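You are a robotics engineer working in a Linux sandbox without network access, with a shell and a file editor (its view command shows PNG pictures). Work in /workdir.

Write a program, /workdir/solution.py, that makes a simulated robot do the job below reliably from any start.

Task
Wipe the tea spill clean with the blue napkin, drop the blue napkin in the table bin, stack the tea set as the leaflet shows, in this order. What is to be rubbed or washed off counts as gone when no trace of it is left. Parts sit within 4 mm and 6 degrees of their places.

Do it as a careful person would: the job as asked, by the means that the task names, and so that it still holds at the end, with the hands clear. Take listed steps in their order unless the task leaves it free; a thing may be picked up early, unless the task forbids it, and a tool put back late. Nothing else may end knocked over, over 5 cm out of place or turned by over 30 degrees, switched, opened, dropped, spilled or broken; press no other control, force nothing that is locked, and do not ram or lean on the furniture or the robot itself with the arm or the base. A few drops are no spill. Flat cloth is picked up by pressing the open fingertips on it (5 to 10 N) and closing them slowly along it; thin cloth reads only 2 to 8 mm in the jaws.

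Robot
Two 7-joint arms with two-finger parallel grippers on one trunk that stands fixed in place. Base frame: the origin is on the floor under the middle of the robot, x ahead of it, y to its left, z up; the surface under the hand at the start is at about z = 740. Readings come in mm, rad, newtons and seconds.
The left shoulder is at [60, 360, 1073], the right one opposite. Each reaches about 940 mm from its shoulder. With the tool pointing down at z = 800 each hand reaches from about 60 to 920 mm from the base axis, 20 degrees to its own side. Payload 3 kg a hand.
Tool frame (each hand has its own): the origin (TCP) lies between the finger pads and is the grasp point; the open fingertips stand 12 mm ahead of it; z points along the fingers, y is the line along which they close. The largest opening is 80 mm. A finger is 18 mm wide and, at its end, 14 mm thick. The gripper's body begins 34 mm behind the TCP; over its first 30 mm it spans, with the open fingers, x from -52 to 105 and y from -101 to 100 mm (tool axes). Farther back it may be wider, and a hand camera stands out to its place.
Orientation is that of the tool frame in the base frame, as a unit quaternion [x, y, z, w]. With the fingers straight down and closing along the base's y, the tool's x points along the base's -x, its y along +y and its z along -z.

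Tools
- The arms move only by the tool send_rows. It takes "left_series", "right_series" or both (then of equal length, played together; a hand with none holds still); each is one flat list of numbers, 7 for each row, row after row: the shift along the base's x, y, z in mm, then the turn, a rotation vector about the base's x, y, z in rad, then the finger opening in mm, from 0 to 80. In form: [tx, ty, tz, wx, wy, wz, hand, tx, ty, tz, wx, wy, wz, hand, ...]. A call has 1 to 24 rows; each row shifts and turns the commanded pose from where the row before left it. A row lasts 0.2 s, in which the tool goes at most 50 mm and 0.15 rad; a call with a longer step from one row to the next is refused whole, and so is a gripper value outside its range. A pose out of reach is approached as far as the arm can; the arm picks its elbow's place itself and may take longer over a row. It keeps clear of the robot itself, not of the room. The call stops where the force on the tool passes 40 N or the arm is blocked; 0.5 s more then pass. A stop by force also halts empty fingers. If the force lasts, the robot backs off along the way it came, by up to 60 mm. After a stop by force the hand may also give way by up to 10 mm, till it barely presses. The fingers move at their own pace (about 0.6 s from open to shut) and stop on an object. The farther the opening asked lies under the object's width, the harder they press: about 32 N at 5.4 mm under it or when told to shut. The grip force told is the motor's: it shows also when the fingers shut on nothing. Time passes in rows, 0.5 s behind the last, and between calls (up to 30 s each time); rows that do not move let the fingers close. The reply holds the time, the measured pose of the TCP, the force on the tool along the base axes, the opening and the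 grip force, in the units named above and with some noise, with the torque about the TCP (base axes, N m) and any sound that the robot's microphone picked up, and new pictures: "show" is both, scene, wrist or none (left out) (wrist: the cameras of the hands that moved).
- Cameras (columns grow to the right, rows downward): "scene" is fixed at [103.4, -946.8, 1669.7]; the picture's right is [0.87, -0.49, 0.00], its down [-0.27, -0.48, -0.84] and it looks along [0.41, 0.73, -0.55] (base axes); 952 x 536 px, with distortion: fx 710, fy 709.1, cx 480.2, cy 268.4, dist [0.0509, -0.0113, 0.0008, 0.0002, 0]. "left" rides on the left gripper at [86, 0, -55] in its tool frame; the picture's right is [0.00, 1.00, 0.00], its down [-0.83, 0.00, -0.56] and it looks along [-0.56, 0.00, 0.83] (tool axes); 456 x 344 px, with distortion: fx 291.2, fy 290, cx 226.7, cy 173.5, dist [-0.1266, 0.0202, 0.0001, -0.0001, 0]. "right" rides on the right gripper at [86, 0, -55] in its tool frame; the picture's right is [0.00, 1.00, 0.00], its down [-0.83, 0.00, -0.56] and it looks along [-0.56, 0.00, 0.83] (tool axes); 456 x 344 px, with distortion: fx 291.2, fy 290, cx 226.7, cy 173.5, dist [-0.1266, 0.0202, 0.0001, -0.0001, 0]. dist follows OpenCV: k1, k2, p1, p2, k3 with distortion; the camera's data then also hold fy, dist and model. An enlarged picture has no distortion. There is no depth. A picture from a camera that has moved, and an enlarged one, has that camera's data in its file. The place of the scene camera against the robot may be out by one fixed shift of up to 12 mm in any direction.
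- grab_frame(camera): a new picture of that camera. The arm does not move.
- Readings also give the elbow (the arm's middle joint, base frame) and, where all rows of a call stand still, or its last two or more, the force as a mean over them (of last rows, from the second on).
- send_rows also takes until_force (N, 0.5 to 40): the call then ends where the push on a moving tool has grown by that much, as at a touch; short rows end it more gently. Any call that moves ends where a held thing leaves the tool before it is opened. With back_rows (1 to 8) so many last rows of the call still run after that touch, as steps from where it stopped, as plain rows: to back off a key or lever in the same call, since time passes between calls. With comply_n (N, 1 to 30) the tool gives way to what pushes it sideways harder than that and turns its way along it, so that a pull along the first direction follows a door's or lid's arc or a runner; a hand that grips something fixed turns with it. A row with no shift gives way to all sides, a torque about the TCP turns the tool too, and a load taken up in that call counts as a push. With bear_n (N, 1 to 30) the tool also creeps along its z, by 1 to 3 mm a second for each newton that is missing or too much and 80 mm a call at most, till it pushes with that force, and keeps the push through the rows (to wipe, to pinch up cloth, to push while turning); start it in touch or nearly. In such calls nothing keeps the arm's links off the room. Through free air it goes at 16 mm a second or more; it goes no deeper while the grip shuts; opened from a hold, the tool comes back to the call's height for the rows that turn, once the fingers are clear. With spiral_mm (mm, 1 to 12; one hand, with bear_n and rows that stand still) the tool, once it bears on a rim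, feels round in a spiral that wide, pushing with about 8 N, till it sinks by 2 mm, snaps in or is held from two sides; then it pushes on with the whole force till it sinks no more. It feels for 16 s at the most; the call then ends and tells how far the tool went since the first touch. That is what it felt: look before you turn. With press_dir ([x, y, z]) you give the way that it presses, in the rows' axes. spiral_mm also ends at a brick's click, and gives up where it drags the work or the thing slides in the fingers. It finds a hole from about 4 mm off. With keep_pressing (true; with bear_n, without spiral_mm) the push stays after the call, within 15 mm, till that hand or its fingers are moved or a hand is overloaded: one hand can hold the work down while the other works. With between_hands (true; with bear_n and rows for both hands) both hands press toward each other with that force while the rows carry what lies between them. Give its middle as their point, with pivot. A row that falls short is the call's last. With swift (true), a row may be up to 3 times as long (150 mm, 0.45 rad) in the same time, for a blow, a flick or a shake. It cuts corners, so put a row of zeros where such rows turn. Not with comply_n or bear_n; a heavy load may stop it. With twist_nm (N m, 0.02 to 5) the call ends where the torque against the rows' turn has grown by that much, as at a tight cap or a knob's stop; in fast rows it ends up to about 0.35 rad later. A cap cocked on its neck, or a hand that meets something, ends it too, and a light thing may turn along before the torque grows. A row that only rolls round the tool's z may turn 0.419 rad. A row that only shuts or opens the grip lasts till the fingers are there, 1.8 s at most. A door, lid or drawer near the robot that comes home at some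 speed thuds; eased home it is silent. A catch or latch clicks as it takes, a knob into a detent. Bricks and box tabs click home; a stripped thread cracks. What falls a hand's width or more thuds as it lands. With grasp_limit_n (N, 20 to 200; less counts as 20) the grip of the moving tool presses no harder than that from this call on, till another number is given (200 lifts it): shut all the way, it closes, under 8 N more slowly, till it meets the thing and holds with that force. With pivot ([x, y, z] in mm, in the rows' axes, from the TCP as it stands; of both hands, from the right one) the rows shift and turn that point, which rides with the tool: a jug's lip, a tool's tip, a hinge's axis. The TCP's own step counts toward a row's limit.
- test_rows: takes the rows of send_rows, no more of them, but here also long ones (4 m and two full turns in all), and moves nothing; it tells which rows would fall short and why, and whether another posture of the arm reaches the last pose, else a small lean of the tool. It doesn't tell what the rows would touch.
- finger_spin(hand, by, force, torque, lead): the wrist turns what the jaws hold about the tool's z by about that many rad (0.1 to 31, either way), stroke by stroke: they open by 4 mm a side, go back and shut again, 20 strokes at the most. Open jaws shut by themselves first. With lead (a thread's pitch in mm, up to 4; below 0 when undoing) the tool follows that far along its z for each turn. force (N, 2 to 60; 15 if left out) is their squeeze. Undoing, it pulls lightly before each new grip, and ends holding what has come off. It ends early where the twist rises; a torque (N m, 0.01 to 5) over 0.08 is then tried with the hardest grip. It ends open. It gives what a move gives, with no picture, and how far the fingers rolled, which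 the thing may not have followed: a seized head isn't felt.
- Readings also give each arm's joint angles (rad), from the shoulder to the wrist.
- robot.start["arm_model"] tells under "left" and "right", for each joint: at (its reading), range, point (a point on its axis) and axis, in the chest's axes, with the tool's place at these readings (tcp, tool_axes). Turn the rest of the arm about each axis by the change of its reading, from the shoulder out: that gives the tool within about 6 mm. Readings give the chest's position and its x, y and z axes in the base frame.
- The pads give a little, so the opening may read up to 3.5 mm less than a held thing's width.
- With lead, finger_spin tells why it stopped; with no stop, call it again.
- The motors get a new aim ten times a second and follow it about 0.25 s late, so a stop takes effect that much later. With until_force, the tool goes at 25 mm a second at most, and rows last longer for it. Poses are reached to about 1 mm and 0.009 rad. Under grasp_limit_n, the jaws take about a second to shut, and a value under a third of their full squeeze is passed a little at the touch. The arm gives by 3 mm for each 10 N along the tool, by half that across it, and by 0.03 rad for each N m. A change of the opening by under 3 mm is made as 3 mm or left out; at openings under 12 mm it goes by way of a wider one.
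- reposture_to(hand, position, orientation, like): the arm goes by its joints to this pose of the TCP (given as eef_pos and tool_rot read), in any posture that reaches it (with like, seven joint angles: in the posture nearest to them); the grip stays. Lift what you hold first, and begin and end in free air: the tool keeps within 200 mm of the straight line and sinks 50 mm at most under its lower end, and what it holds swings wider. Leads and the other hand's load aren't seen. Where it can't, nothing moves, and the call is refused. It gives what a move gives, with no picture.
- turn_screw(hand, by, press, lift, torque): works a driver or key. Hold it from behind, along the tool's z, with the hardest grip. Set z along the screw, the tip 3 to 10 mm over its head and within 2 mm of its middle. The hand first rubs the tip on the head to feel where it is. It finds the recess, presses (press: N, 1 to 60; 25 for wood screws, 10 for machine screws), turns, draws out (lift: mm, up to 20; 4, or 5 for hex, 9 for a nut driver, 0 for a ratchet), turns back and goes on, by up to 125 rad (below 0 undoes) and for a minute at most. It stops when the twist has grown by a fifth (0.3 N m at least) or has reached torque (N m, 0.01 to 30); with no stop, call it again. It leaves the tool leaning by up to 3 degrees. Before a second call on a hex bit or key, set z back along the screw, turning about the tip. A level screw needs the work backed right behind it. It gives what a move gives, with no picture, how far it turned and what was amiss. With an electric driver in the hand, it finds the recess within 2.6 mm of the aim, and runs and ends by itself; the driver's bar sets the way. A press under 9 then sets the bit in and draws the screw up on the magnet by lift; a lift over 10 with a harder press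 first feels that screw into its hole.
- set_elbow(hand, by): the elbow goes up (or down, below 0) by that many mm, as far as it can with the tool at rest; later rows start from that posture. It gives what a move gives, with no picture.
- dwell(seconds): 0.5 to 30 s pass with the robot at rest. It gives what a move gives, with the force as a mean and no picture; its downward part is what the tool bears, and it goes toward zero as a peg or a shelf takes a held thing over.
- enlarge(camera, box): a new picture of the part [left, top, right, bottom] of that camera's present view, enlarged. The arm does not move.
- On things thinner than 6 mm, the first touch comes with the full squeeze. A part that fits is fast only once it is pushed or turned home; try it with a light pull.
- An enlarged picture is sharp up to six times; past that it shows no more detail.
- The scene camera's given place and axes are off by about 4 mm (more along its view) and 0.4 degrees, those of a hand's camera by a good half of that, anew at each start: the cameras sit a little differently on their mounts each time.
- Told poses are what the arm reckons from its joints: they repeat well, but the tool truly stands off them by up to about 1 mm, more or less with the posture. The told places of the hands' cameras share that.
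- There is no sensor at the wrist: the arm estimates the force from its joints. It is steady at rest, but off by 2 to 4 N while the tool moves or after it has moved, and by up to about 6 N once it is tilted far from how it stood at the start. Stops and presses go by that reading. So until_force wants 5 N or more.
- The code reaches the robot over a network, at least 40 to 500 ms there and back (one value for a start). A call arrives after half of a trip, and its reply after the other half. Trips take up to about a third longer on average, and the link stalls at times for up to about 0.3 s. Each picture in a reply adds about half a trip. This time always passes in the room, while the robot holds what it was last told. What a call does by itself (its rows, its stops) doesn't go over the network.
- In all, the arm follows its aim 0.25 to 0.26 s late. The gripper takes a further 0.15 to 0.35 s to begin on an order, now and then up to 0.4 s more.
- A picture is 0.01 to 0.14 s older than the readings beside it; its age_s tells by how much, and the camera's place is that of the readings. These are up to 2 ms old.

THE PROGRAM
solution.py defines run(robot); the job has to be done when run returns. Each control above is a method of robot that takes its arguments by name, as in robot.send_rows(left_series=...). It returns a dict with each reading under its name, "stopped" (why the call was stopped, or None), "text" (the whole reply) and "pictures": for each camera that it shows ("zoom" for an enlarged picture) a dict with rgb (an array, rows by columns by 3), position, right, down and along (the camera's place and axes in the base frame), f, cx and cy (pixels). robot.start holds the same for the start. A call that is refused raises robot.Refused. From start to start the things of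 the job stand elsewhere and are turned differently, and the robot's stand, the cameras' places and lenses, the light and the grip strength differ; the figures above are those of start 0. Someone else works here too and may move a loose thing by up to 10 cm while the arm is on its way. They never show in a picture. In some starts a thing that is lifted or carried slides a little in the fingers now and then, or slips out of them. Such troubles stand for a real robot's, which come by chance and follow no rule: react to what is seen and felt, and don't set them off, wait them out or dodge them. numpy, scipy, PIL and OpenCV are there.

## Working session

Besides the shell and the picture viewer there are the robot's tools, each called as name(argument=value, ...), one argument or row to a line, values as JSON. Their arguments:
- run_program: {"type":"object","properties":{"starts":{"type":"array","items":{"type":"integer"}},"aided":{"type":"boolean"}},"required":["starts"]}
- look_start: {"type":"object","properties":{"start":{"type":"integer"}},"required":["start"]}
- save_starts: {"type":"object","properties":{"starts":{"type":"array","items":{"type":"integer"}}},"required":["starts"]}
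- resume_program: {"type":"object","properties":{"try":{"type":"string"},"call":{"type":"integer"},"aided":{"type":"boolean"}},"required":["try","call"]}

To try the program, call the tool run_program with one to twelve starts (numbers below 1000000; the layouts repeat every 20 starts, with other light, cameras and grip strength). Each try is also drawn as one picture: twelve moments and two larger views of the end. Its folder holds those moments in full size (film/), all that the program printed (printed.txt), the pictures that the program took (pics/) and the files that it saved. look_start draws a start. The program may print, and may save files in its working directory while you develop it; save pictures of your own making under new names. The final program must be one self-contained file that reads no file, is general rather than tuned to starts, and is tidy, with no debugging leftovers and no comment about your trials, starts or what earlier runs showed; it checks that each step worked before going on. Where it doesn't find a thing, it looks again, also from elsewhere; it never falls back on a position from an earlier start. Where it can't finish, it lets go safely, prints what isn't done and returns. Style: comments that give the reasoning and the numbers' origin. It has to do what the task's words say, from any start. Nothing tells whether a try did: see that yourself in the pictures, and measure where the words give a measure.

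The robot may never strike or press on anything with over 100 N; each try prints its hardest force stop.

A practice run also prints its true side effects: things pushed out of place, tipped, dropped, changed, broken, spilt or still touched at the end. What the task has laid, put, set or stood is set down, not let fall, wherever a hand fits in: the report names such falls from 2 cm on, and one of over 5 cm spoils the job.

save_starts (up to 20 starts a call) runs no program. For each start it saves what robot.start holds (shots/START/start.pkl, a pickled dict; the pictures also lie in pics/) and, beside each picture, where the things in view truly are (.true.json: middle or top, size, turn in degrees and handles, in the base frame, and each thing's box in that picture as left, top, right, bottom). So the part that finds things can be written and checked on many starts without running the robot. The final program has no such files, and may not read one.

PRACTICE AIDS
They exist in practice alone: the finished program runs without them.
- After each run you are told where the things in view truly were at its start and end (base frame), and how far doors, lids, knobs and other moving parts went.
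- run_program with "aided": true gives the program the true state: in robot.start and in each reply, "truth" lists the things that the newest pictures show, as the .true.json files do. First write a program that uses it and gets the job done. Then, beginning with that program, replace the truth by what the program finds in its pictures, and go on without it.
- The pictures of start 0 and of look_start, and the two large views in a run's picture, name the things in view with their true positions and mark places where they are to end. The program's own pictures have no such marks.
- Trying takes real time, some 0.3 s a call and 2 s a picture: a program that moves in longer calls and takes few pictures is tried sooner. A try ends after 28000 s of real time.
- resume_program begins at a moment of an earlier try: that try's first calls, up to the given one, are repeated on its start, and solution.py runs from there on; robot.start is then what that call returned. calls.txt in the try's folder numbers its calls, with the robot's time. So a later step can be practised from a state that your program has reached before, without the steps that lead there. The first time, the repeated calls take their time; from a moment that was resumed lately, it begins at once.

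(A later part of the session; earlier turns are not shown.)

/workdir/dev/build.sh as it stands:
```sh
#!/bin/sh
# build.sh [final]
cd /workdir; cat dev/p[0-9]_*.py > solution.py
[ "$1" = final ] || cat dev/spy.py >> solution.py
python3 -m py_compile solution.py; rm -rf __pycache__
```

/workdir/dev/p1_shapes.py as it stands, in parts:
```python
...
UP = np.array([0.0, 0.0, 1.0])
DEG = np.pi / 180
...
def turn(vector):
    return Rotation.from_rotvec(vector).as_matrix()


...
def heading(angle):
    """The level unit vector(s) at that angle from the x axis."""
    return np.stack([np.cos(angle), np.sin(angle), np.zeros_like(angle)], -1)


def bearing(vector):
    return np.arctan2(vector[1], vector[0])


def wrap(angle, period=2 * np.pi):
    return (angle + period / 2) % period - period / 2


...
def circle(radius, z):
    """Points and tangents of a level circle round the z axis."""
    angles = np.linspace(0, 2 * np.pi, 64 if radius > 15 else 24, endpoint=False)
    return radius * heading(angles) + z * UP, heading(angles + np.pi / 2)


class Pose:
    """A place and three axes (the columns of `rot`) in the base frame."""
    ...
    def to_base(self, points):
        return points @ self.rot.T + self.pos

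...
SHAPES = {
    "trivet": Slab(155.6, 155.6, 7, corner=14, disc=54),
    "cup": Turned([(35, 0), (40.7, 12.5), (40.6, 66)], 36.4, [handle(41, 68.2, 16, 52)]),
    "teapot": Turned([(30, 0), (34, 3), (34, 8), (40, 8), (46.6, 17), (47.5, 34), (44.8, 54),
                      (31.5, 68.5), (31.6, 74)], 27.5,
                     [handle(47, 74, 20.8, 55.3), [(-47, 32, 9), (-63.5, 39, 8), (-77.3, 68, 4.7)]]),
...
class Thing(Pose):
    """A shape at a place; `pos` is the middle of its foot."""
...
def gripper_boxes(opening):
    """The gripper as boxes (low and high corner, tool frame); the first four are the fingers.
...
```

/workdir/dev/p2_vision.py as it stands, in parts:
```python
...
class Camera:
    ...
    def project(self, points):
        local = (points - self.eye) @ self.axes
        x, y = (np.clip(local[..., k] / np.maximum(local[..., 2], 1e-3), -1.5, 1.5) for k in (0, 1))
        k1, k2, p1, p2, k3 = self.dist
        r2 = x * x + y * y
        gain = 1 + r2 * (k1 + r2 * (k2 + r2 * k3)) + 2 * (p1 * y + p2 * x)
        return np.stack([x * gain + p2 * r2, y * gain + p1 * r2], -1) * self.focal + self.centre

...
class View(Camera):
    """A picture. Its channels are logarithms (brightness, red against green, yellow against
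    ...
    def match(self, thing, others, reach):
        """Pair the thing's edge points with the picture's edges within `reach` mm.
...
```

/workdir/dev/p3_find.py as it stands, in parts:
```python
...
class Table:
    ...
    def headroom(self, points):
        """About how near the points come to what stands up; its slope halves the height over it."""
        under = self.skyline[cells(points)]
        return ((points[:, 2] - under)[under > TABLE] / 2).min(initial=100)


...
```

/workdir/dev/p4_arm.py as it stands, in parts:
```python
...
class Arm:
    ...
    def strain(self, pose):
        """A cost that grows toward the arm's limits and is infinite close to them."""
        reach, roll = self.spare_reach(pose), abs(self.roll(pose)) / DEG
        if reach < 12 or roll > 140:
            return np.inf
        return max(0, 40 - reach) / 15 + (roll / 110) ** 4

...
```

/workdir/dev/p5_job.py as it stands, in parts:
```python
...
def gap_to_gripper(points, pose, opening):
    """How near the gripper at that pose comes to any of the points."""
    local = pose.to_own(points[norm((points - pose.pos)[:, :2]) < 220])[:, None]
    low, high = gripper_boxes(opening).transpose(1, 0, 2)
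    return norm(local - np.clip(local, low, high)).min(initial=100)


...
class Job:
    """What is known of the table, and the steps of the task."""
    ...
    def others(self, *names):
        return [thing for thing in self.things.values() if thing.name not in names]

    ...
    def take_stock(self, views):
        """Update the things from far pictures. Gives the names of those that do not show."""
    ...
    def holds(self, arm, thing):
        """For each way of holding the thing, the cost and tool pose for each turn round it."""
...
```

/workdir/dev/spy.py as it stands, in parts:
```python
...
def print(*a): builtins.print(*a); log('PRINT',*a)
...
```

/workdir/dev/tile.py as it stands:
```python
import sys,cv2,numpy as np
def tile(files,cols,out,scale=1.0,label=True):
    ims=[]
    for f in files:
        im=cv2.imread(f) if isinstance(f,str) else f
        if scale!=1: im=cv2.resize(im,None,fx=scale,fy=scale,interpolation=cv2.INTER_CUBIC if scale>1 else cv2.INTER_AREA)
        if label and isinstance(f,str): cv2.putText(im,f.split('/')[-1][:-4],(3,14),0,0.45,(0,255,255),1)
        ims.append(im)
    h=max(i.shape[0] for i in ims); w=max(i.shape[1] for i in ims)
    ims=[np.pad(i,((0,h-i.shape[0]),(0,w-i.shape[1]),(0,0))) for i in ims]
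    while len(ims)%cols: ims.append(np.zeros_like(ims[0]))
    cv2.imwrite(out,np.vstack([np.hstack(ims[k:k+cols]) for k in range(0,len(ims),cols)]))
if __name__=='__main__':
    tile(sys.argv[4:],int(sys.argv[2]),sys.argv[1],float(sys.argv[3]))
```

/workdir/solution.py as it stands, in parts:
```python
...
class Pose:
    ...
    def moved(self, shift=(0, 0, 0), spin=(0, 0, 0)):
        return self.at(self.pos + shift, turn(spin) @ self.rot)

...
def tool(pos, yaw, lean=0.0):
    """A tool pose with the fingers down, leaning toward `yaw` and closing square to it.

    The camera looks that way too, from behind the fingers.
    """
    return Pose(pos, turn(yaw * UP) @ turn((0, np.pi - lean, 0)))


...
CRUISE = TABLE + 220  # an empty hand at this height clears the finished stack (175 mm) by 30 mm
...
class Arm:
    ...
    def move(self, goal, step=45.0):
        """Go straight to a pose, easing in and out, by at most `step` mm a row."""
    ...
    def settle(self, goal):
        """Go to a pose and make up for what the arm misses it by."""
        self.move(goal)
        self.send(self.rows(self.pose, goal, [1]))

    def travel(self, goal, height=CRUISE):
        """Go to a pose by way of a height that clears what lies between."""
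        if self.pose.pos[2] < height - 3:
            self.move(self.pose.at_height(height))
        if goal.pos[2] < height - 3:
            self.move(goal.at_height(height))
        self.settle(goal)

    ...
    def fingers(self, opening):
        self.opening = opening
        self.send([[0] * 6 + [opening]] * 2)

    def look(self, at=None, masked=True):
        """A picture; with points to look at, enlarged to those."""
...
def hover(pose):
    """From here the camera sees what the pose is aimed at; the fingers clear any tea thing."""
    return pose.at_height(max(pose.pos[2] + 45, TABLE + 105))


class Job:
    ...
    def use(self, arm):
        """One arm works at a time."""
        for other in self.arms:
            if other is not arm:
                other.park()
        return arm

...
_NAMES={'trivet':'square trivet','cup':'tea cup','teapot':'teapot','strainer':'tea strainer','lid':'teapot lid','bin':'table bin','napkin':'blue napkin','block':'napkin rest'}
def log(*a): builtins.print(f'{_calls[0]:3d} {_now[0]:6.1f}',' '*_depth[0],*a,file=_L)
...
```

```bash
cd /workdir && cut -c1-210 runs/011_start1/log.txt
```

```text
  0    0.0  make_safe
  2    2.0  survey
  6    8.7   calibrate
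 10    8.7    =  True [-1.9  1.6  4.1] cpu 0.3
 18   20.9   calibrate
 22   20.9    =  True [-0.8 -2.5  0.7] cpu 0.3
 26   25.2   take_stock (#2, #3, #6, #7)
 26   25.2    = () draped True tea 130pts [614. 116. 740.]..[644. 136. 740.]
              bin[898.9 274.7 740. ] y2.5 t0.0
              trivet[778.    2.7 740. ] y4.6 t0.0 true [780.   3.] z[740.0, 747.0] yaw -86.0 tilt 0
              cup[587.4  20.5 740. ] y-44.0 t0.0 true [587.8  20.8] z[740.0, 806.0] yaw -44.0 tilt 0
              teapot[ 749.7 -237.2  740. ] y118.8 t0.0 true [ 751.  -237.3] z[740.0, 814.0] yaw 119.0 tilt 0
              strainer[ 593.1 -257.8  740. ] y2.0 t0.0 true [ 594. -258.] z[740.0, 802.0] yaw 7.0 tilt 0
              lid[ 609.2 -139.8  740. ] y5.5 t0.0 true [ 609. -140.] z[740.0, 773.0] yaw -31.0 tilt 0
              napkin[644.4 264.2 740. ] y-179.5 t0.0 true [645. 265.] z759.0 yaw None tilt None
              block[644.4 264.2 740. ] y-179.5 t0.0 cpu 5.7
 26   25.2  wipe
 26   25.2   uncover left
 26   25.2    tea_near [629.3 126.4 740. ]
 26   25.2     look_down [629.3 126.4 740. ] 220 64pts [559.3  56.4 740. ]..[699.3 196.4 740. ]
 32   38.6      = #8  cpu 0.1
 32   38.6     = 2996pts [609.8 112.9 740. ]..[646.8 148.9 740. ]  cpu 0.1
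 32   38.6    wipe_plan left
 32   38.6     = (4.97, (cup))  cpu 0.2
 32   38.6    set_aside cup [628.3 126.3 740. ]
 32   38.6     free_spots cup[587.4  20.5 740. ] y-44.0 t0.0 [587.4  20.5 740. ] ([628.3 126.3 740. ])
 32   38.6      = [47]  cpu 0.0
 32   38.6     shift cup [47]
 32   38.6      choose [198]
 35   44.6         ! test_rows every row is in reach
 35   44.6       = cost 0.1 right [550.   29.9 799. ] y76 l0 -> [ 626.6 -354.7  799. ] y76 l0  cpu 0.0
 35   44.6      take right cup [550.   29.9 799. ] y76 l0
 39   51.1       inspect #9 cup
 39   51.1        = cup[588.   21.6 738.8] y-43.9 t0.0 sup 0.83 true [587.8  20.8] z[740.0, 806.0] yaw -44.0 tilt 0 cpu 0.1
 42   55.4       lower 797.83 4
 43   57.4        = False [551.3  31.3 797.8] F[-0.4, 0.0, 0.3] cpu 0.0
 44   59.1       =  w 5.8 intool [  0.3 -37.2  60. ] cpu 0.2
 44   59.1      carry right cup[ 664. -364.  740.] y-44.0 t0.0
 48   67.3       = cup[ 664. -364.  755.] y-44.0 t0.0  cpu 0.0
 49   67.3      see_load right #10
 49   67.3       =  cup[ 663.9 -362.7  754.6] y-41.8 t1.5 intool [ -1.2 -36.8  60.5] sup 0.69 w 5.8 true [ 664.4 -363.6] z[754.0, 824.0] yaw -42.0 tilt 2 cpu 0.4
 50   69.2      set_down right 740.00
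 50   69.2       lower 807.40 3
 51   70.5        = False [ 627.3 -354.4  807. ] F[-0.3, -0.3, -1.3] cpu 0.0
 51   70.5       lower 797.90 1.50
 52   72.5        = False [ 626.8 -354.6  798.7] F[-0.4, -0.3, -1.4] cpu 0.0
 52   72.5       let_go right
 55   77.9      = right  cpu 0.9
 55   77.9    survey
 72  102.8     take_stock (#11, #12, #13, #14)
 72  102.8      = () draped True tea 140pts [614. 116. 740.]..[644. 136. 740.]
              bin[898.9 274.7 740. ] y2.5 t0.0 true [900. 274.] z[740.0, 840.0] yaw 5.0 tilt 0
              trivet[778.    2.7 740. ] y4.6 t0.0 true [780.   3.] z[740.0, 747.0] yaw -86.0 tilt 0
              cup[ 664.2 -363.9  740. ] y-44.3 t0.0 true [ 662.8 -365.2] z[740.0, 806.0] yaw -44.0 tilt 0
              teapot[ 749.7 -237.2  740. ] y118.8 t0.0 true [ 751.  -237.3] z[740.0, 814.0] yaw 119.0 tilt 0
              strainer[ 593.1 -257.8  740. ] y2.0 t0.0 true [ 594. -258.] z[740.0, 802.0] yaw 7.0 tilt 0
              lid[ 609.2 -139.8  740. ] y5.5 t0.0 true [ 609. -140.] z[740.0, 773.0] yaw -31.0 tilt 0
              block[644.2 264.  740. ] y-179.5 t0.0
              napkin[644.2 264.  740. ] y-179.5 t0.0 true [645. 265.] z759.0 yaw None tilt None cpu 1.0
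 72  102.8    tea_near [628.3 126.3 740. ]
 72  102.8     look_down [628.3 126.3 740. ] 220 64pts [558.3  56.3 740. ]..[698.3 196.3 740. ]
 78  112.9      = #15  cpu 0.1
 78  112.9     = 2996pts [609.8 113.3 740. ]..[646.8 150.3 740. ]  cpu 0.1
 78  112.9    wipe_plan left
 78  112.9     = (4.97, ())  cpu 0.2
 78  112.9    = 4.97  cpu 2.7
 78  112.9   take_napkin left
 82  117.9    inspect #16 napkin
 82  117.9     = napkin[645.3 264.3 739.3] y-179.5 t0.0 sup 0.85 true [645. 265.] z759.0 yaw None tilt None cpu 0.0
 85  121.8    lower 746.00 2.50
 86  125.8        truth moved blue napkin [645.0, 265.0, 759.0] -> [646.0, 268.0, 754.0] None None
 86  125.8     = True [646.1 263.8 756.6] F[0.0, 0.6, 1.2] cpu 0.0
 88  130.9    =  w 46.9 cpu 0.1
 88  130.9   rub left 4.97
 92  140.2    lower 746.00 2.50
 93  142.5     = True [598.1 101.3 755.6] F[1.3, 1.1, 1.6] cpu 0.0
 98  162.6    =  w 46.9 cpu 0.1
 98  162.6   tea_near [628.2 126.5 740. ]
 98  162.6    look_down [628.2 126.5 740. ] 220 64pts [558.2  56.5 740. ]..[698.2 196.5 740. ]
105  174.7     = #17  cpu 0.1
105  174.7    = 0pts   cpu 0.1
105  174.7  discard
105  174.7   drop left
110  188.6    let_go left
111  190.1        truth moved blue napkin [900.0, 279.0, 859.0] -> [894.0, 287.0, 766.0] None None
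113  192.8   napkin_in_bin
113  192.8    look_down [898.9 274.7 740. ] 300
117  196.8     = #18  cpu 0.0
117  196.8    inspect #18 bin
117  196.8     = bin[898.5 272.6 741.3] y2.4 t0.0 sup 0.79 true [901. 273.] z[740.0, 840.0] yaw 5.0 tilt 0 cpu 0.0
117  196.8    = True  cpu 0.1
117  196.8  put_block_back
117  196.8  stack
117  196.8   stack_part cup
117  196.8    choose [72]
120  201.4       ! test_rows every row is in reach
120  201.4     = cost 1.0 right [ 627.1 -374.3  800.1] y106 l7 -> [743.2  19.2 807.1] y65 l7  cpu 0.0
124  208.2    inspect #19 trivet
124  208.2     = trivet[780.2   3.5 739.1] y4.3 t0.0 sup 0.83 true [780.   3.] z[740.0, 747.0] yaw -86.0 tilt 0 cpu 0.0
124  208.2    take right cup [ 627.1 -374.3  800.1] y106 l7
129  215.8     inspect #20 cup
129  215.8      = cup[ 663.7 -363.8  739.3] y-44.5 t0.0 sup 0.85 true [ 662.8 -365.2] z[740.0, 806.0] yaw -44.0 tilt 0 cpu 0.1
132  219.9     lower 799.43 4
133  222.1      = False [ 626.7 -374.1  799.2] F[1.1, -0.6, 0.3] cpu 0.0
134  223.6     =  w 5.4 intool [  6.8 -38.1  60.9] cpu 0.1
134  223.6    carry right cup[780.2   3.5 746.1] y-85.7 t0.0
138  231.8     = cup[780.2   3.5 761.1] y-85.7 t0.0  cpu 0.0
139  231.8    see_load right #21
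139  231.8     =  cup[778.3   4.3 760.2] y-84.0 t1.6 intool [  6.6 -35.9  61.2] sup 0.59 w 5.4 true [779.5   3.9] z[760.0, 829.0] yaw -85.0 tilt 1 cpu 0.3
141  234.4    set_down right 746.07
141  234.4     lower 814.20 3
142  235.7      = False [746.5  19.7 814.1] F[0.8, -1.1, -1.0] cpu 0.0
142  235.7     lower 804.70 1.50
143  237.8      = False [746.1  19.8 806.3] F[0.4, 1.0, 1.8] cpu 0.0
143  237.8     let_go right
147  242.9    inspect #22 cup 5
147  242.9     = cup[780.7   3.3 746.1] y-86.1 t0.0 sup 0.79 true [779.8   3. ] z[747.0, 813.0] yaw -86.0 tilt 0 cpu 0.1
147  242.9   stack_part teapot
147  242.9    choose [27]
148  242.9       ! test_rows every row is in reach
148  242.9     = cost 3.2 right [ 749.7 -237.2  811.6] y14 l-7 -> [780.7   3.3 875.7] y169 l-7  cpu 0.0
153  251.4    inspect #23 cup
153  251.4     = cup[780.7   4.9 747. ] y-86.8 t0.0 sup 0.82 true [779.8   3. ] z[747.0, 813.0] yaw -86.0 tilt 0 cpu 0.2
153  251.4    take right teapot [ 749.7 -237.2  811.6] y14 l-7
158  260.8     inspect #24 teapot
158  260.8      = teapot[ 751.2 -237.2  739.5] y118.7 t0.0 sup 0.89 true [ 751.  -237.3] z[740.0, 814.0] yaw 119.0 tilt 0 cpu 0.2
161  265.3     lower 811.10 4
162  267.5      = False [ 750.8 -237.3  810.5] F[1.1, 0.5, 0.5] cpu 0.0
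163  273.4     =  w 29.2 intool [-9.   0.2 70.7] cpu 0.3
163  273.4    carry right teapot[780.7   4.9 805. ] y-85.7 t0.0
168  285.1     = teapot[780.7   4.9 828. ] y-85.7 t0.0  cpu 0.0
169  285.1    see_load right #25
169  285.1     =  teapot[782.    7.3 827.9] y-85.5 t0.4 intool [-8.1 -1.6 71.6] sup 0.78 w 29.6 true [781.1   6. ] z[828.0, 904.0] yaw -86.0 tilt 0 cpu 0.5
171  287.9    set_down right 804.99
171  287.9     lower 885.02 3
172  289.7      = False [780.1   3.7 884.8] F[0.5, 0.0, -3.2] cpu 0.0
172  289.7     lower 875.52 1.50
173  291.8      = False [779.9   3.3 875.9] F[0.9, -0.1, -1.8] cpu 0.0
173  291.8     let_go right
177  297.2    inspect #26 teapot 5
177  297.2     = teapot[780.4   6.7 803.5] y-79.3 t0.0 sup 0.84 true [779.4   4. ] z[804.0, 878.0] yaw -79.0 tilt 0 cpu 0.3
177  297.2   stack_part teapot
177  297.2    choose [84]
181  305.4       ! test_rows every row is in reach
181  305.4     = cost 2.3 left [780.4   6.7 875.1] y-34 l7 -> [780.7   4.9 876.6] y-41 l7  cpu 0.0
185  311.7    inspect #27 cup
185  311.7  PRINT Trying to stack the tea set: the cup is not where it was
185  311.7  make_safe
190  320.7  PRINT Not done: stack the tea set
190  320.7  cpu 12.925122326
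```

```bash
cd /workdir && sed -n '/ stack$/,$p' runs/011_start10/log.txt | cut -c1-210; tail -22 runs/011_start14/log.txt | cut -c1-200
```

```text
106  223.1  stack
106  223.1   stack_part cup
106  223.1    choose [78]
107  223.1       ! test_rows every row is in reach
107  223.1     = cost 0.9 left [632.5 -10.4 799. ] y-136 l0 -> [773.9 186.5 806. ] y26 l0  cpu 0.0
111  228.5    inspect #14 trivet
111  228.5     = trivet[794.  151.1 738.2] y86.2 t0.0 sup 0.85 true [796. 151.] z[740.0, 747.0] yaw -94.0 tilt 0 cpu 0.1
111  228.5    take left cup [632.5 -10.4 799. ] y-136 l0
116  238.2     inspect #15 cup
116  238.2      = cup[608.6  18.  738.9] y104.5 t0.0 sup 0.81 true [606.1  17.5] z[740.0, 806.0] yaw 104.0 tilt 0 cpu 0.1
119  242.6     lower 797.85 4
120  244.9      = False [635.7  -9.8 798.3] F[1.6, -0.2, 1.5] cpu 0.0
121  246.3        truth moved tea cup [602.0, 34.0, 773.0] -> [606.0, 33.0, 773.0] 103.0 1
121  246.3     =  w 5.4 intool [  0.7 -38.6  60.2] cpu 0.1
121  246.3    carry left cup[794.  151.1 745.2] y-93.8 t0.0
126  259.1     = cup[794.  151.1 760.2] y-93.8 t0.0  cpu 0.0
127  259.1    see_load left #16
127  259.1     =  cup[791.6 154.8 761.8] y-95.7 t1.9 intool [  1.8 -33.6  59.4] sup 0.59 w 4.6 true [795.7 151.8] z[760.0, 829.0] yaw -99.0 tilt 1 cpu 0.3
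129  261.8    set_down left 745.18
129  261.8     lower 811.27 3
130  263.0      = False [778.8 182.8 811.1] F[0.7, -0.4, -1.8] cpu 0.0
130  263.0     lower 801.77 1.50
131  265.0      = False [779.  182.8 805.4] F[-0.5, 0.7, 2.3] cpu 0.0
131  265.0     let_go left
135  270.8    inspect #17 cup 5
135  270.8     = cup[797.  149.2 745.4] y-96.7 t0.0 sup 0.76 true [798.1 148.9] z[747.0, 813.0] yaw -97.0 tilt 0 cpu 0.1
135  270.8   stack_part cup
135  270.8    choose [106]
136  270.8       ! test_rows every row is in reach
136  270.8     = cost 0.0 left [758.9 143.6 804.4] y-82 l0 -> [756.3 143.6 804.2] y-79 l0  cpu 0.0
141  279.4    inspect #18 trivet
141  279.4     = trivet[796.2 152.  738.4] y86.2 t0.0 sup 0.85 true [796. 151.] z[740.0, 747.0] yaw -94.0 tilt 0 cpu 0.1
141  279.4    take left cup [758.9 143.6 804.4] y-82 l0
146  285.0     inspect #19 cup
146  285.0      = cup[798.5 150.  745.4] y-96.6 t0.0 sup 0.76 true [798.1 148.9] z[747.0, 813.0] yaw -97.0 tilt 0 cpu 0.1
149  289.1     lower 804.45 4
150  291.3      = False [760.5 144.2 804.9] F[3.7, -0.3, 1.0] cpu 0.0
151  293.0     =  w 5.9 intool [-0.2 37.7 60.3] cpu 0.2
151  293.0    carry left cup[796.2 152.  745.4] y-93.8 t0.0
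155  298.7     = cup[796.2 152.  760.4] y-93.8 t0.0  cpu 0.0
156  298.7    see_load left #20
156  298.7     =  cup[796.5 152.9 760.1] y-94.1 t0.7 intool [ 0.1 37.8 61. ] sup 0.66 w 5.8 true [795.9 152. ] z[761.0, 829.0] yaw -93.0 tilt 1 cpu 0.4
158  301.4    set_down left 745.38
158  301.4     lower 813.35 3
159  302.6      = False [758.3 142.9 813. ] F[2.3, 1.5, -0.6] cpu 0.0
159  302.6     lower 803.85 1.50
160  304.7      = False [757.6 143.1 805.3] F[2.2, 0.9, 0.9] cpu 0.0
160  304.7     let_go left
164  309.8    inspect #21 cup 5
164  309.8     = cup[795.8 151.6 745.7] y-92.8 t0.0 sup 0.73 true [794.9 150. ] z[747.0, 813.0] yaw -93.0 tilt 0 cpu 0.1
164  309.8   stack_part teapot
164  309.8    choose (cost 7.7 left [ 741.  -146.6  813.7] y-51 l21 -> [795.8 151.6 877.4] y-19 l21, cost 9.3 left [ 741.  -146.6  813.7] y-36 l21 -> [795.8 151.6 877.4] y-4 l21, cost 10.0 left [ 741.  -146.6  
165  309.8       ! test_rows every row is in reach
165  309.8     = cost 7.7 left [ 741.  -146.6  813.7] y-51 l21 -> [795.8 151.6 877.4] y-19 l21  cpu 0.0
170  317.0    inspect #22 cup
170  317.0     = cup[795.3 151.6 745.6] y-92.7 t0.0 sup 0.81 true [794.9 150. ] z[747.0, 813.0] yaw -93.0 tilt 0 cpu 0.1
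170  317.0    take left teapot [ 741.  -146.6  813.7] y-51 l21
175  323.4     inspect #23 teapot
175  323.4      = teapot[ 743.7 -144.3  738.1] y-126.2 t0.0 sup 0.77 true [ 742.8 -145.6] z[740.0, 814.0] yaw -126.0 tilt 0 cpu 0.2
178  327.9     lower 811.87 4
179  330.0      = False [ 743.8 -143.5  812. ] F[0.7, -0.7, 0.3] cpu 0.0
180  335.8     =  w 29.0 intool [26.  -1.1 69.6] cpu 0.3
180  335.8    carry left teapot[795.3 151.6 803.6] y-93.8 t0.0
184  343.4     = teapot[795.3 151.6 826.6] y-93.8 t0.0  cpu 0.0
185  343.4    see_load left #24
185  343.4     =  teapot[795.  152.1 826.3] y-93.3 t1.3 intool [26.2 -0.9 69.7] sup 0.75 w 29.4 true [795.9 151. ] z[827.0, 904.0] yaw -93.0 tilt 1 cpu 0.4
187  346.2    set_down left 803.55
187  346.2     lower 886.01 3
188  348.0      = False [794.1 150.6 886.1] F[0.5, -0.6, -2.9] cpu 0.0
188  348.0     lower 876.51 1.50
189  350.1      = False [794.3 149.9 876.2] F[0.2, -0.4, -2.5] cpu 0.0
189  350.1     let_go left
190  351.9         truth moved tea cup [794.0, 133.0, 780.0] -> [798.0, 140.0, 780.0] -92.0 0
190  351.9         truth moved teapot [795.0, 151.0, 841.0] -> [799.0, 161.0, 842.0] -94.0 1
191  353.6         truth moved teapot [799.0, 161.0, 842.0] -> [796.0, 154.0, 847.0] -97.0 13
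193  355.6    inspect #25 teapot 5
193  355.6  PRINT Trying to stack the tea set: the teapot is not where it was
193  355.6  make_safe
198  364.1  PRINT Not done: stack the tea set
198  364.1  cpu 11.440853386
 74  127.6      choose ()
 74  127.6      choose ()
 74  127.6      choose ()
 74  127.6      choose ()
 74  127.6      choose ()
 74  127.6      choose ()
 74  127.6      choose ()
 74  127.6      choose ()
 74  127.6      choose ()
 74  127.6      choose ()
 74  127.6      choose ()
 74  127.6      choose ()
 74  127.6      choose ()
 74  127.6      choose ()
 74  127.6      choose ()
 74  127.6      choose ()
 74  127.6      choose ()
 74  127.6      choose ()
 74  127.6  PRINT Trying to wipe the spill: no way to move the block
 74  127.6  make_safe
 79  138.4  PRINT Not done: wipe the spill; drop the napkin in the bin; put the napkin's block back; stack the tea set
 79  138.4  cpu 9.893796709
```

```bash
cd /workdir && ls -l --time-style=full-iso runs/011_start10/shot000.pkl runs/011_start10/shot025.pkl runs/011_start10/film.png | cut -c30- && cat > dev/off.py <<'E'
"""offline helpers"""
import sys,pickle,glob,time,os
os.environ['OMP_NUM_THREADS']='1'
sys.path.insert(0,'/workdir/dev')
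from tile import tile
for f in sorted(glob.glob('/workdir/dev/p[0-9]_*.py')): exec(compile(open(f).read(),f,'exec'),globals())
np.set_printoptions(precision=1,suppress=True,linewidth=160)
NAMES={'trivet':'square trivet','cup':'tea cup','teapot':'teapot','strainer':'tea strainer','lid':'teapot lid','bin':'table bin','napkin':'blue napkin','block':'napkin rest'}
def true_thing(n,T):
    t=T.get(NAMES[n])
    if t is None: return None
    c=np.array(t.get('centre',t.get('top')),float)
    if n=='napkin':
        k=np.array(t['own_corners']); yaw=bearing(k[3]+k[2]-k[0]-k[1])
    else: yaw=t['yaw']*DEG+(np.pi/2 if n=='block' else 0)
    z=c[2]-SHAPES[n].height/2 if 'centre' in t and n!='napkin' else 740
    c=c+{'cup':-17,'teapot':2}.get(n,0)*heading(yaw); c[2]=z
    return Thing(n,c,turn(yaw*UP))
def shot(run,n):
    p=pickle.load(open(f'/workdir/runs/{run}/shot{n:03d}.pkl','rb')); p['rgb']=cv2.imdecode(p['png'],1)
    h=p['cam']; s=p['state']
    pose=Pose(s[h+'_eef_pos'],Rotation.from_quat(s[h+'_tool_rot']).as_matrix())
    v=View(p,p['mount'],[pose.to_base(np.array(list(product(*box.T)))) for box in gripper_boxes(s[h+'_gripper_width'])[:4]])
    v.pose=pose; v.truth=p['truth']; v.hand=h; v.state=s; v.things={n:Thing(n,a,b) for n,a,b in p['things']}; v.held=p['held'] and Thing(*p['held']); v.width=s[h+'_gripper_width']
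    return v
def S(x): return f'{x.name}{x.pos} y{wrap(x.yaw)/DEG:.1f} t{x.tilt/DEG:.1f}'
def draw(v,things,others=(),k=1.5):
    im=cv2.resize(v.rgb[...,::-1],None,fx=k,fy=k,interpolation=cv2.INTER_CUBIC)
    for t in things:
        pts,n,e,w=v.match(t,others or things,0.7)
        for q,ww in zip(v.project(t.to_base(pts)),w):
            cv2.circle(im,tuple(np.int32(((q+.5)*k-.5)*16)),14,(0,255,0) if ww>0 else (0,0,255),-1,cv2.LINE_AA,4)
    return im[:int(344*k)]
class FakeRobot:
    start=pickle.load(open('/workdir/shots/0/start.pkl','rb'))
E
cat > tmp/t13.py <<'E'
import sys; sys.path.insert(0,'/workdir/dev')
from off import *
ims=[]
for run,n,name in (('011_start10',16,'cup'),('011_start1',21,'cup'),('011_start1',10,'cup'),('011_start10',24,'teapot'),('011_start10',25,'teapot'),('011_start1',27,'cup')):
    v=shot(run,n); t=true_thing(name,v.truth); ims.append(draw(v,[t],k=1.4))
tile(ims,3,'tmp/a.png')
j=Job(FakeRobot); print(j.take_stock([shot('011_start14',n) for n in (11,12,13,14)]))
b=j.things['block']; print(S(b))
for arm in j.arms:
    for k,h in j.holds(arm,b).items():
        for c,p in h:
            corners = p.to_base(np.array([c for box in gripper_boxes(80) for c in product(*box.T)]))
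            if k[0]==0: print(arm.name,k,c,arm.strain(p),j.table.headroom(corners),[(t.name,int(gap_to_gripper(t.skin,p,80))) for t in j.others()])
E
python3 tmp/t13.py; grep -n "take_stock\|free_spots\|wipe_plan" -A1 runs/011_start14/log.txt | cut -c1-150
```

```text
791 1970-01-01 00:00:00.000000000 +0000 runs/011_start10/film.png
298 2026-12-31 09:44:52.520825335 +0000 runs/011_start10/shot000.pkl
998 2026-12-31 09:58:07.194922586 +0000 runs/011_start10/shot025.pkl
[]
block[656.7 272.6 740. ] y170.6 t0.0
left (np.float64(0.0), 0) 3.5814043296325133 2.3405948601637934 100.0 [('bin', 20), ('trivet', 38), ('cup', 100), ('teapot', 100), ('strainer', 100), ('lid', 100), ('napkin', 0), ('block', 17)]
left (np.float64(0.0), 0) 0.025465165598514233 0.025465165598514233 100.0 [('bin', 42), ('trivet', 38), ('cup', 100), ('teapot', 100), ('strainer', 100), ('lid', 100), ('napkin', 0), ('block', 17)]
right (np.float64(0.0), 0) inf inf 100.0 [('bin', 20), ('trivet', 38), ('cup', 100), ('teapot', 100), ('strainer', 100), ('lid', 100), ('napkin', 0), ('block', 17)]
right (np.float64(0.0), 0) inf inf 100.0 [('bin', 42), ('trivet', 38), ('cup', 100), ('teapot', 100), ('strainer', 100), ('lid', 100), ('napkin', 0), ('block', 17)]
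7: 26   34.7   take_stock (#2, #3, #6, #7)
8- 26   34.7    = () draped True tea 35pts [616. 216. 740.]..[640. 224. 740.]
--
23: 32   50.3    wipe_plan left
24- 32   50.3     = (6.02, (cup, block))  cpu 0.1
--
26: 32   50.3     free_spots cup[629.  112.6 740. ] y88.6 t0.0 [629.  112.6 740. ] ([628.9 218.1 740. ])
27- 32   50.3      = [65]  cpu 0.0
--
51: 68  116.0     take_stock (#11, #12, #13, #14)
52- 68  116.0      = () draped True tea 27pts [618. 216. 740.]..[640. 224. 740.]
--
65: 74  127.6    wipe_plan left
66- 74  127.6     = (6.02, (block))  cpu 0.1
--
68: 74  127.6     free_spots block[656.7 272.6 740. ] y170.6 t0.0 [656.7 272.6 740. ] ([629.1 218.2 740. ])
69- 74  127.6      = [71]  cpu 0.0
```

View /workdir/tmp/a.png

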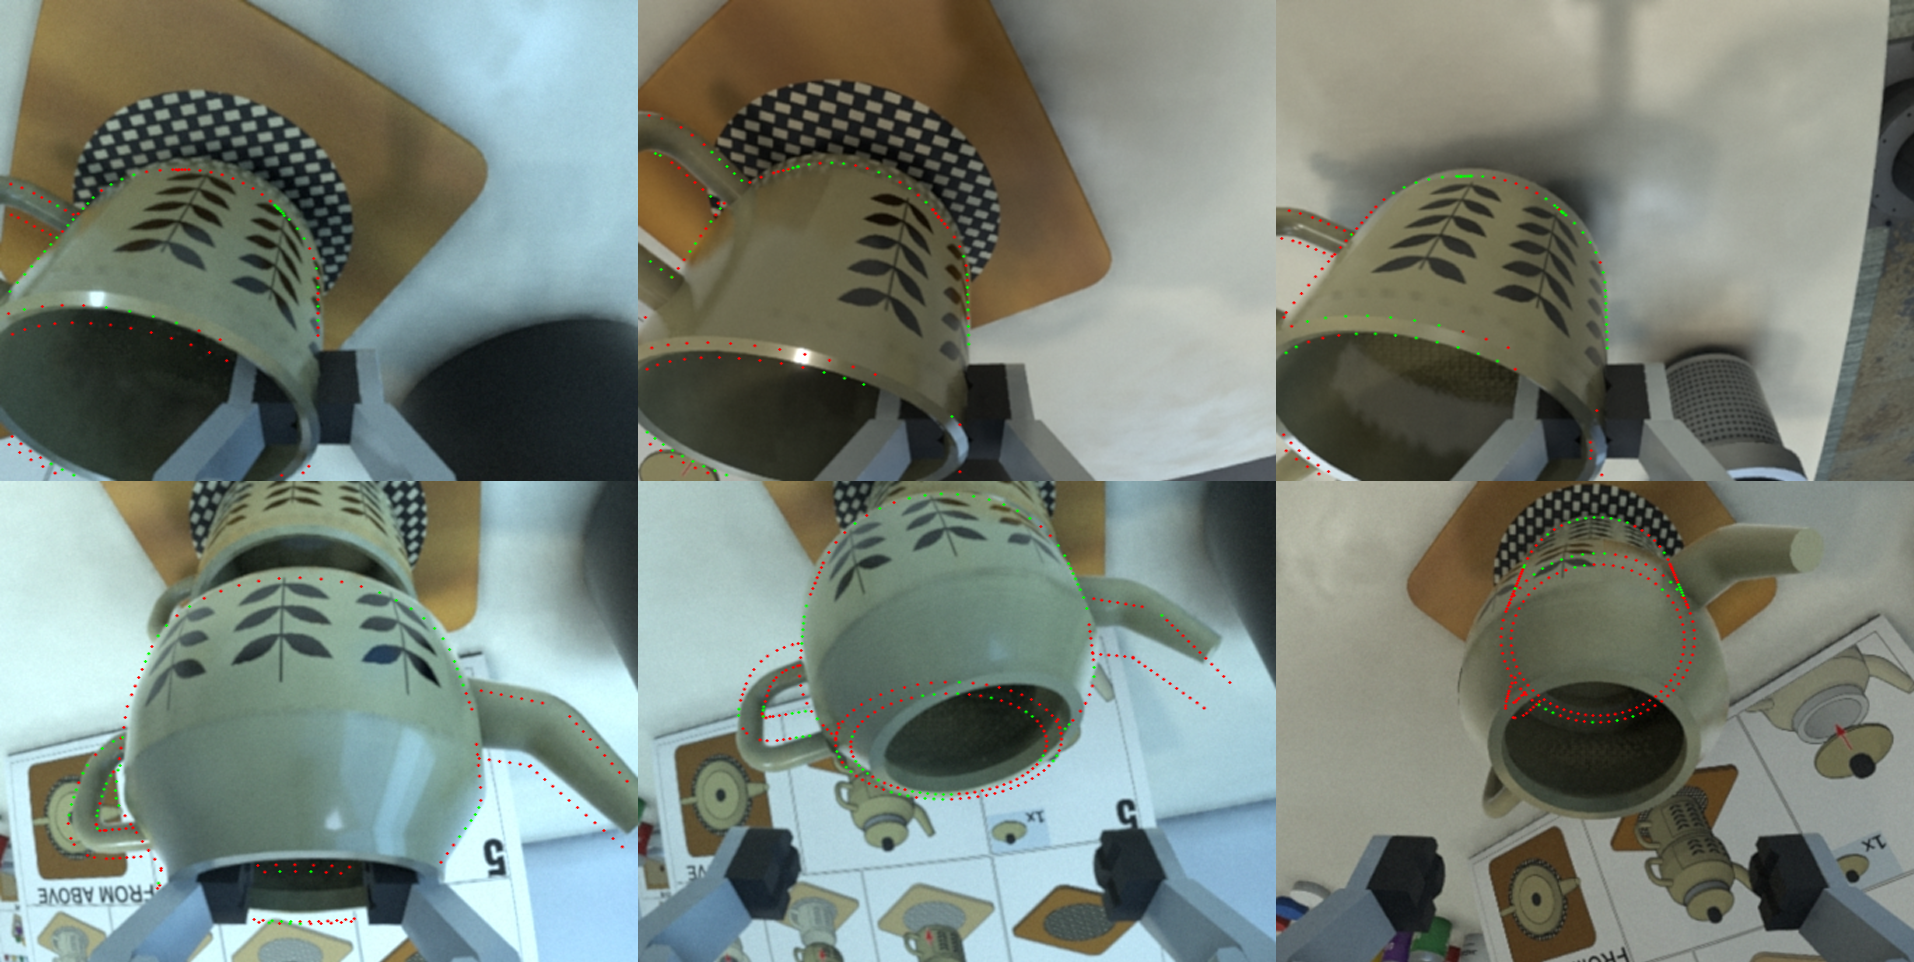

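```bash
cd /workdir && cat > tmp/exp.py <<'E'

def _run(robot):
    job=Job(robot); L,R=job.arms
    def T(arm,n):
        arm.look(); t=_T[_NAMES[n]]; return f"w {arm.width} F{arm.reading[arm.name+'_contact_force']} {t['centre']} yaw {t['yaw']} tilt {t['tilt']}"
    def thing(n):
        t=_T[_NAMES[n]]; c=np.array(t['centre'])+{'cup':-17,'teapot':2}[n]*heading(t['yaw']*DEG); c[2]=740; return Thing(n,c,turn(t['yaw']*DEG*UP))
    k=int(_T['teapot']['centre'][0])
    name,lean,depth,opens,closes={752:('teapot',7,3.5,(21,24,27,30,33,45),(26,22,18,14)),744:('teapot',21,3.5,(21,24,27,30,33,45),(26,22,18,14)),
        733:('teapot',7,1,(24,33),(14,)),737:('teapot',21,-1,(24,33),(14,)),739:('cup',7,3.5,(38,41,44,47,50,53),(30,)),754:('cup',21,1,(42,53),(30,))}[k]
    arm=job.use(R if name=='teapot' else L)
    for i,yaw in enumerate((0,20,-25)):
        t=thing(name); h=SHAPES[name].height
        p=tool(t.pos+(h-depth+9*np.sin(lean*DEG))*UP,yaw*DEG,lean*DEG)
        arm.travel(hover(p),0 if i else CRUISE); arm.fingers(14); arm.move(p,8); log('in',T(arm,name))
        for o in opens if i==0 else opens[-1:]: arm.fingers(o); log('open',o,T(arm,name))
        arm.move(p.moved(40*UP),20); arm.move(p.moved(40*UP,.5*UP),20); arm.settle(p.moved(40*UP)); log('up',T(arm,name))
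        arm.move(p.moved(-1*UP),8); log('down',T(arm,name))
        for o in closes if i<2 else (6,): arm.fingers(o); log('close',o,T(arm,name))
        arm.move(hover(p),15); log('out',T(arm,name))
E
dev/build.sh; cat tmp/exp.py >> solution.py
```

```text
(no output)
```

run_program(
  starts=[1,10,5,6,12,7],
  aided=true,
)

```text
start 1: the program ran to its end; ended at 100 s after 79 calls; force stops 0; side effects: none; picture: runs/012_start1/film.png
truly, at the start (base frame, mm): blue napkin middle [645.0, 265.0, 759.0], its own corners [[590.0, 317.0, 750.0], [590.0, 212.0, 752.0], [700.0, 212.0, 751.0], [700.0, 318.0, 751.0]], 100% lying open; tea spill middle [630.0, 125.0, 740.0], turned 0.0 degrees; square trivet middle [780.0, 3.0, 743.0], turned -86.0 degrees; tea cup middle [600.0, 9.0, 773.0], turned -44.0 degrees; teapot middle [752.0, -239.0, 777.0], turned 119.0 degrees; tea strainer middle [594.0, -258.0, 771.0], turned 7.0 degrees; teapot lid middle [609.0, -140.0, 756.0], turned -31.0 degrees
truly, at the end (base frame, mm): blue napkin middle [645.0, 265.0, 759.0], its own corners [[590.0, 317.0, 750.0], [590.0, 212.0, 752.0], [700.0, 212.0, 751.0], [700.0, 318.0, 751.0]], 100% lying open; tea spill middle [630.0, 125.0, 740.0], turned 0.0 degrees; square trivet middle [780.0, 3.0, 743.0], turned -86.0 degrees; tea cup middle [600.0, 9.0, 773.0], turned -44.0 degrees; teapot middle [680.0, -301.0, 777.0], turned 119.0 degrees; tea strainer middle [581.0, -264.0, 771.0], turned 4.0 degrees; teapot lid middle [609.0, -140.0, 756.0], turned -31.0 degrees; white caddy lid middle [840.0, -530.0, 747.0], turned 0.0 degrees; yellow caddy lid middle [918.0, -530.0, 747.0], turned 0.0 degrees; blue caddy lid middle [840.0, -610.0, 747.0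], turned 0.0 degrees; green caddy middle [995.0, -470.0, 769.0], turned -70.0 degrees; leaflet middle [1006.0, -77.0, 873.0], turned -89.0 degrees; purple caddy lid middle [918.0, -610.0, 747.0], turned 0.0 degrees; purple caddy middle [995.0, -550.0, 769.0], turned -70.0 degrees; white caddy middle [1073.0, -470.0, 769.0], turned -90.0 degrees

start 10: the program ran to its end; ended at 98 s after 79 calls; force stops 0; side effects: none; picture: runs/012_start10/film.png
truly, at the start (base frame, mm): blue napkin middle [645.0, 365.0, 759.0], its own corners [[590.0, 417.0, 750.0], [590.0, 312.0, 752.0], [700.0, 312.0, 751.0], [700.0, 418.0, 751.0]], 100% lying open; tea spill middle [630.0, 225.0, 740.0], turned 0.0 degrees; square trivet middle [796.0, 151.0, 743.0], turned -94.0 degrees; tea cup middle [602.0, 34.0, 773.0], turned 104.0 degrees; teapot middle [744.0, -144.0, 777.0], turned -126.0 degrees; tea strainer middle [599.0, -112.0, 771.0], turned -22.0 degrees; teapot lid middle [601.0, -214.0, 756.0], turned 173.0 degrees
truly, at the end (base frame, mm): blue napkin middle [645.0, 365.0, 759.0], its own corners [[590.0, 417.0, 750.0], [590.0, 312.0, 752.0], [700.0, 312.0, 751.0], [700.0, 418.0, 751.0]], 100% lying open; tea spill middle [630.0, 225.0, 740.0], turned 0.0 degrees; square trivet middle [796.0, 151.0, 743.0], turned -94.0 degrees; tea cup middle [602.0, 34.0, 773.0], turned 104.0 degrees; teapot middle [810.0, -88.0, 777.0], turned -125.0 degrees; tea strainer middle [599.0, -112.0, 771.0], turned -22.0 degrees; teapot lid middle [601.0, -214.0, 756.0], turned 173.0 degrees; leaflet middle [998.0, 17.0, 873.0], turned -91.0 degrees; green caddy middle [995.0, -370.0, 769.0], turned -70.0 degrees; white caddy lid middle [840.0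, -430.0, 747.0], turned 0.0 degrees; yellow caddy lid middle [918.0, -430.0, 747.0], turned 0.0 degrees; white caddy middle [1073.0, -370.0, 769.0], turned -90.0 degrees; purple caddy middle [995.0, -450.0, 769.0], turned -70.0 degrees; purple caddy lid middle [918.0, -510.0, 747.0], turned 0.0 degrees

start 5: the program ran to its end; ended at 93 s after 59 calls; force stops 0; side effects: none; picture: runs/012_start5/film.png
truly, at the start (base frame, mm): blue napkin middle [645.0, 315.0, 759.0], its own corners [[590.0, 367.0, 750.0], [590.0, 262.0, 752.0], [700.0, 262.0, 751.0], [700.0, 368.0, 751.0]], 100% lying open; tea spill middle [630.0, 175.0, 740.0], turned 0.0 degrees; square trivet middle [803.0, 68.0, 743.0], turned -81.0 degrees; tea cup middle [611.0, 121.0, 773.0], turned -11.0 degrees; teapot middle [733.0, -135.0, 777.0], turned 58.0 degrees; tea strainer middle [583.0, -243.0, 771.0], turned -44.0 degrees; teapot lid middle [581.0, -35.0, 756.0], turned -12.0 degrees
truly, at the end (base frame, mm): blue napkin middle [645.0, 315.0, 759.0], its own corners [[590.0, 367.0, 750.0], [590.0, 262.0, 752.0], [700.0, 262.0, 751.0], [700.0, 368.0, 751.0]], 100% lying open; tea spill middle [630.0, 175.0, 740.0], turned 0.0 degrees; square trivet middle [803.0, 68.0, 743.0], turned -81.0 degrees; tea cup middle [611.0, 121.0, 773.0], turned -11.0 degrees; teapot middle [734.0, -134.0, 777.0], turned 59.0 degrees; tea strainer middle [583.0, -243.0, 771.0], turned -44.0 degrees; teapot lid middle [581.0, -35.0, 756.0], turned -12.0 degrees; leaflet middle [1011.0, -32.0, 873.0], turned -90.0 degrees; white caddy lid middle [840.0, -480.0, 747.0], turned 0.0 degrees; green caddy middle [995.0, -420.0, 769.0], turned -70.0 degrees; yellow caddy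 lid middle [918.0, -480.0, 747.0], turned 0.0 degrees

start 6: the program ran to its end; ended at 102 s after 59 calls; force stops 0; side effects: none; picture: runs/012_start6/film.png
truly, at the start (base frame, mm): blue napkin middle [645.0, 265.0, 759.0], its own corners [[590.0, 317.0, 750.0], [590.0, 212.0, 752.0], [700.0, 212.0, 751.0], [700.0, 318.0, 751.0]], 100% lying open; tea spill middle [630.0, 125.0, 740.0], turned 0.0 degrees; table bin top [883.0, 277.0, 744.0], turned 6.0 degrees; square trivet middle [782.0, 47.0, 743.0], turned -96.0 degrees; tea cup middle [597.0, 73.0, 773.0], turned -42.0 degrees; teapot middle [737.0, -183.0, 777.0], turned -93.0 degrees; tea strainer middle [598.0, -249.0, 771.0], turned -46.0 degrees; teapot lid middle [605.0, -104.0, 756.0], turned -30.0 degrees
truly, at the end (base frame, mm): blue napkin middle [645.0, 265.0, 759.0], its own corners [[590.0, 317.0, 750.0], [590.0, 212.0, 752.0], [700.0, 212.0, 751.0], [700.0, 318.0, 751.0]], 100% lying open; tea spill middle [630.0, 125.0, 740.0], turned 0.0 degrees; table bin top [883.0, 277.0, 744.0], turned 6.0 degrees; square trivet middle [782.0, 47.0, 743.0], turned -96.0 degrees; tea cup middle [597.0, 73.0, 773.0], turned -42.0 degrees; teapot middle [827.0, -185.0, 777.0], turned -91.0 degrees; tea strainer middle [598.0, -249.0, 771.0], turned -46.0 degrees; teapot lid middle [605.0, -104.0, 756.0], turned -30.0 degrees; leaflet middle [996.0, -73.0, 873.0], turned -89.0 degrees; green caddy middle [995.0, -470.0, 769.0], turned -70.0 degrees; white caddy lid middle [840.0, -530.0, 747.0], turned 0.0 degrees; yellow caddy lid middle [918.0, -530.0, 747.0], turned 0.0 degrees; white caddy middle [1073.0, -470.0, 769.0], turned -90.0 degrees; purple caddy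 middle [995.0, -550.0, 769.0], turned -70.0 degrees; blue caddy lid middle [840.0, -610.0, 747.0], turned 0.0 degrees; purple caddy lid middle [918.0, -610.0, 747.0], turned 0.0 degrees

start 12: the program ran to its end; ended at 115 s after 67 calls; force stops 0; side effects: none; picture: runs/012_start12/film.png
truly, at the start (base frame, mm): blue napkin middle [645.0, 315.0, 759.0], its own corners [[590.0, 367.0, 750.0], [590.0, 262.0, 752.0], [700.0, 262.0, 751.0], [700.0, 368.0, 751.0]], 100% lying open; square trivet middle [785.0, 93.0, 743.0], turned -105.0 degrees; tea cup middle [610.0, 146.0, 773.0], turned -85.0 degrees; teapot middle [739.0, -151.0, 777.0], turned -147.0 degrees; tea strainer middle [580.0, -224.0, 771.0], turned -108.0 degrees; teapot lid middle [635.0, -3.0, 756.0], turned 11.0 degrees
truly, at the end (base frame, mm): blue napkin middle [645.0, 315.0, 759.0], its own corners [[590.0, 367.0, 750.0], [590.0, 262.0, 752.0], [700.0, 262.0, 751.0], [700.0, 368.0, 751.0]], 100% lying open; tea spill middle [630.0, 175.0, 740.0], turned 0.0 degrees; square trivet middle [785.0, 93.0, 743.0], turned -105.0 degrees; tea cup middle [608.0, 142.0, 773.0], turned -92.0 degrees; teapot middle [739.0, -151.0, 777.0], turned -147.0 degrees; tea strainer middle [580.0, -224.0, 771.0], turned -108.0 degrees; teapot lid middle [635.0, -3.0, 756.0], turned 11.0 degrees; table bin middle [831.0, 321.0, 790.0], turned -1.0 degrees; leaflet middle [994.0, 0.0, 873.0], turned -90.0 degrees

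start 7: the program ran to its end; ended at 89 s after 59 calls; force stops 0; side effects: none; picture: runs/012_start7/film.png
truly, at the start (base frame, mm): blue napkin middle [645.0, 265.0, 759.0], its own corners [[590.0, 317.0, 750.0], [590.0, 212.0, 752.0], [700.0, 212.0, 751.0], [700.0, 318.0, 751.0]], 100% lying open; tea spill middle [630.0, 125.0, 740.0], turned 0.0 degrees; table bin top [855.0, 280.0, 744.0], turned 2.0 degrees; square trivet middle [790.0, 9.0, 743.0], turned -91.0 degrees; tea cup middle [611.0, 67.0, 773.0], turned 115.0 degrees; teapot middle [754.0, -289.0, 777.0], turned 119.0 degrees; tea strainer middle [603.0, -298.0, 771.0], turned 32.0 degrees; teapot lid middle [642.0, -131.0, 756.0], turned 6.0 degrees
truly, at the end (base frame, mm): blue napkin middle [645.0, 265.0, 759.0], its own corners [[590.0, 317.0, 750.0], [590.0, 212.0, 752.0], [700.0, 212.0, 751.0], [700.0, 318.0, 751.0]], 100% lying open; tea spill middle [630.0, 125.0, 740.0], turned 0.0 degrees; table bin top [855.0, 280.0, 744.0], turned 2.0 degrees; square trivet middle [790.0, 9.0, 743.0], turned -91.0 degrees; tea cup middle [612.0, 68.0, 773.0], turned 115.0 degrees; teapot middle [754.0, -289.0, 777.0], turned 119.0 degrees; tea strainer middle [603.0, -298.0, 771.0], turned 32.0 degrees; teapot lid middle [642.0, -131.0, 756.0], turned 6.0 degrees; table bin middle [855.0, 280.0, 790.0], turned 2.0 degrees; leaflet middle [994.0, -53.0, 873.0], turned -90.0 degrees
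```

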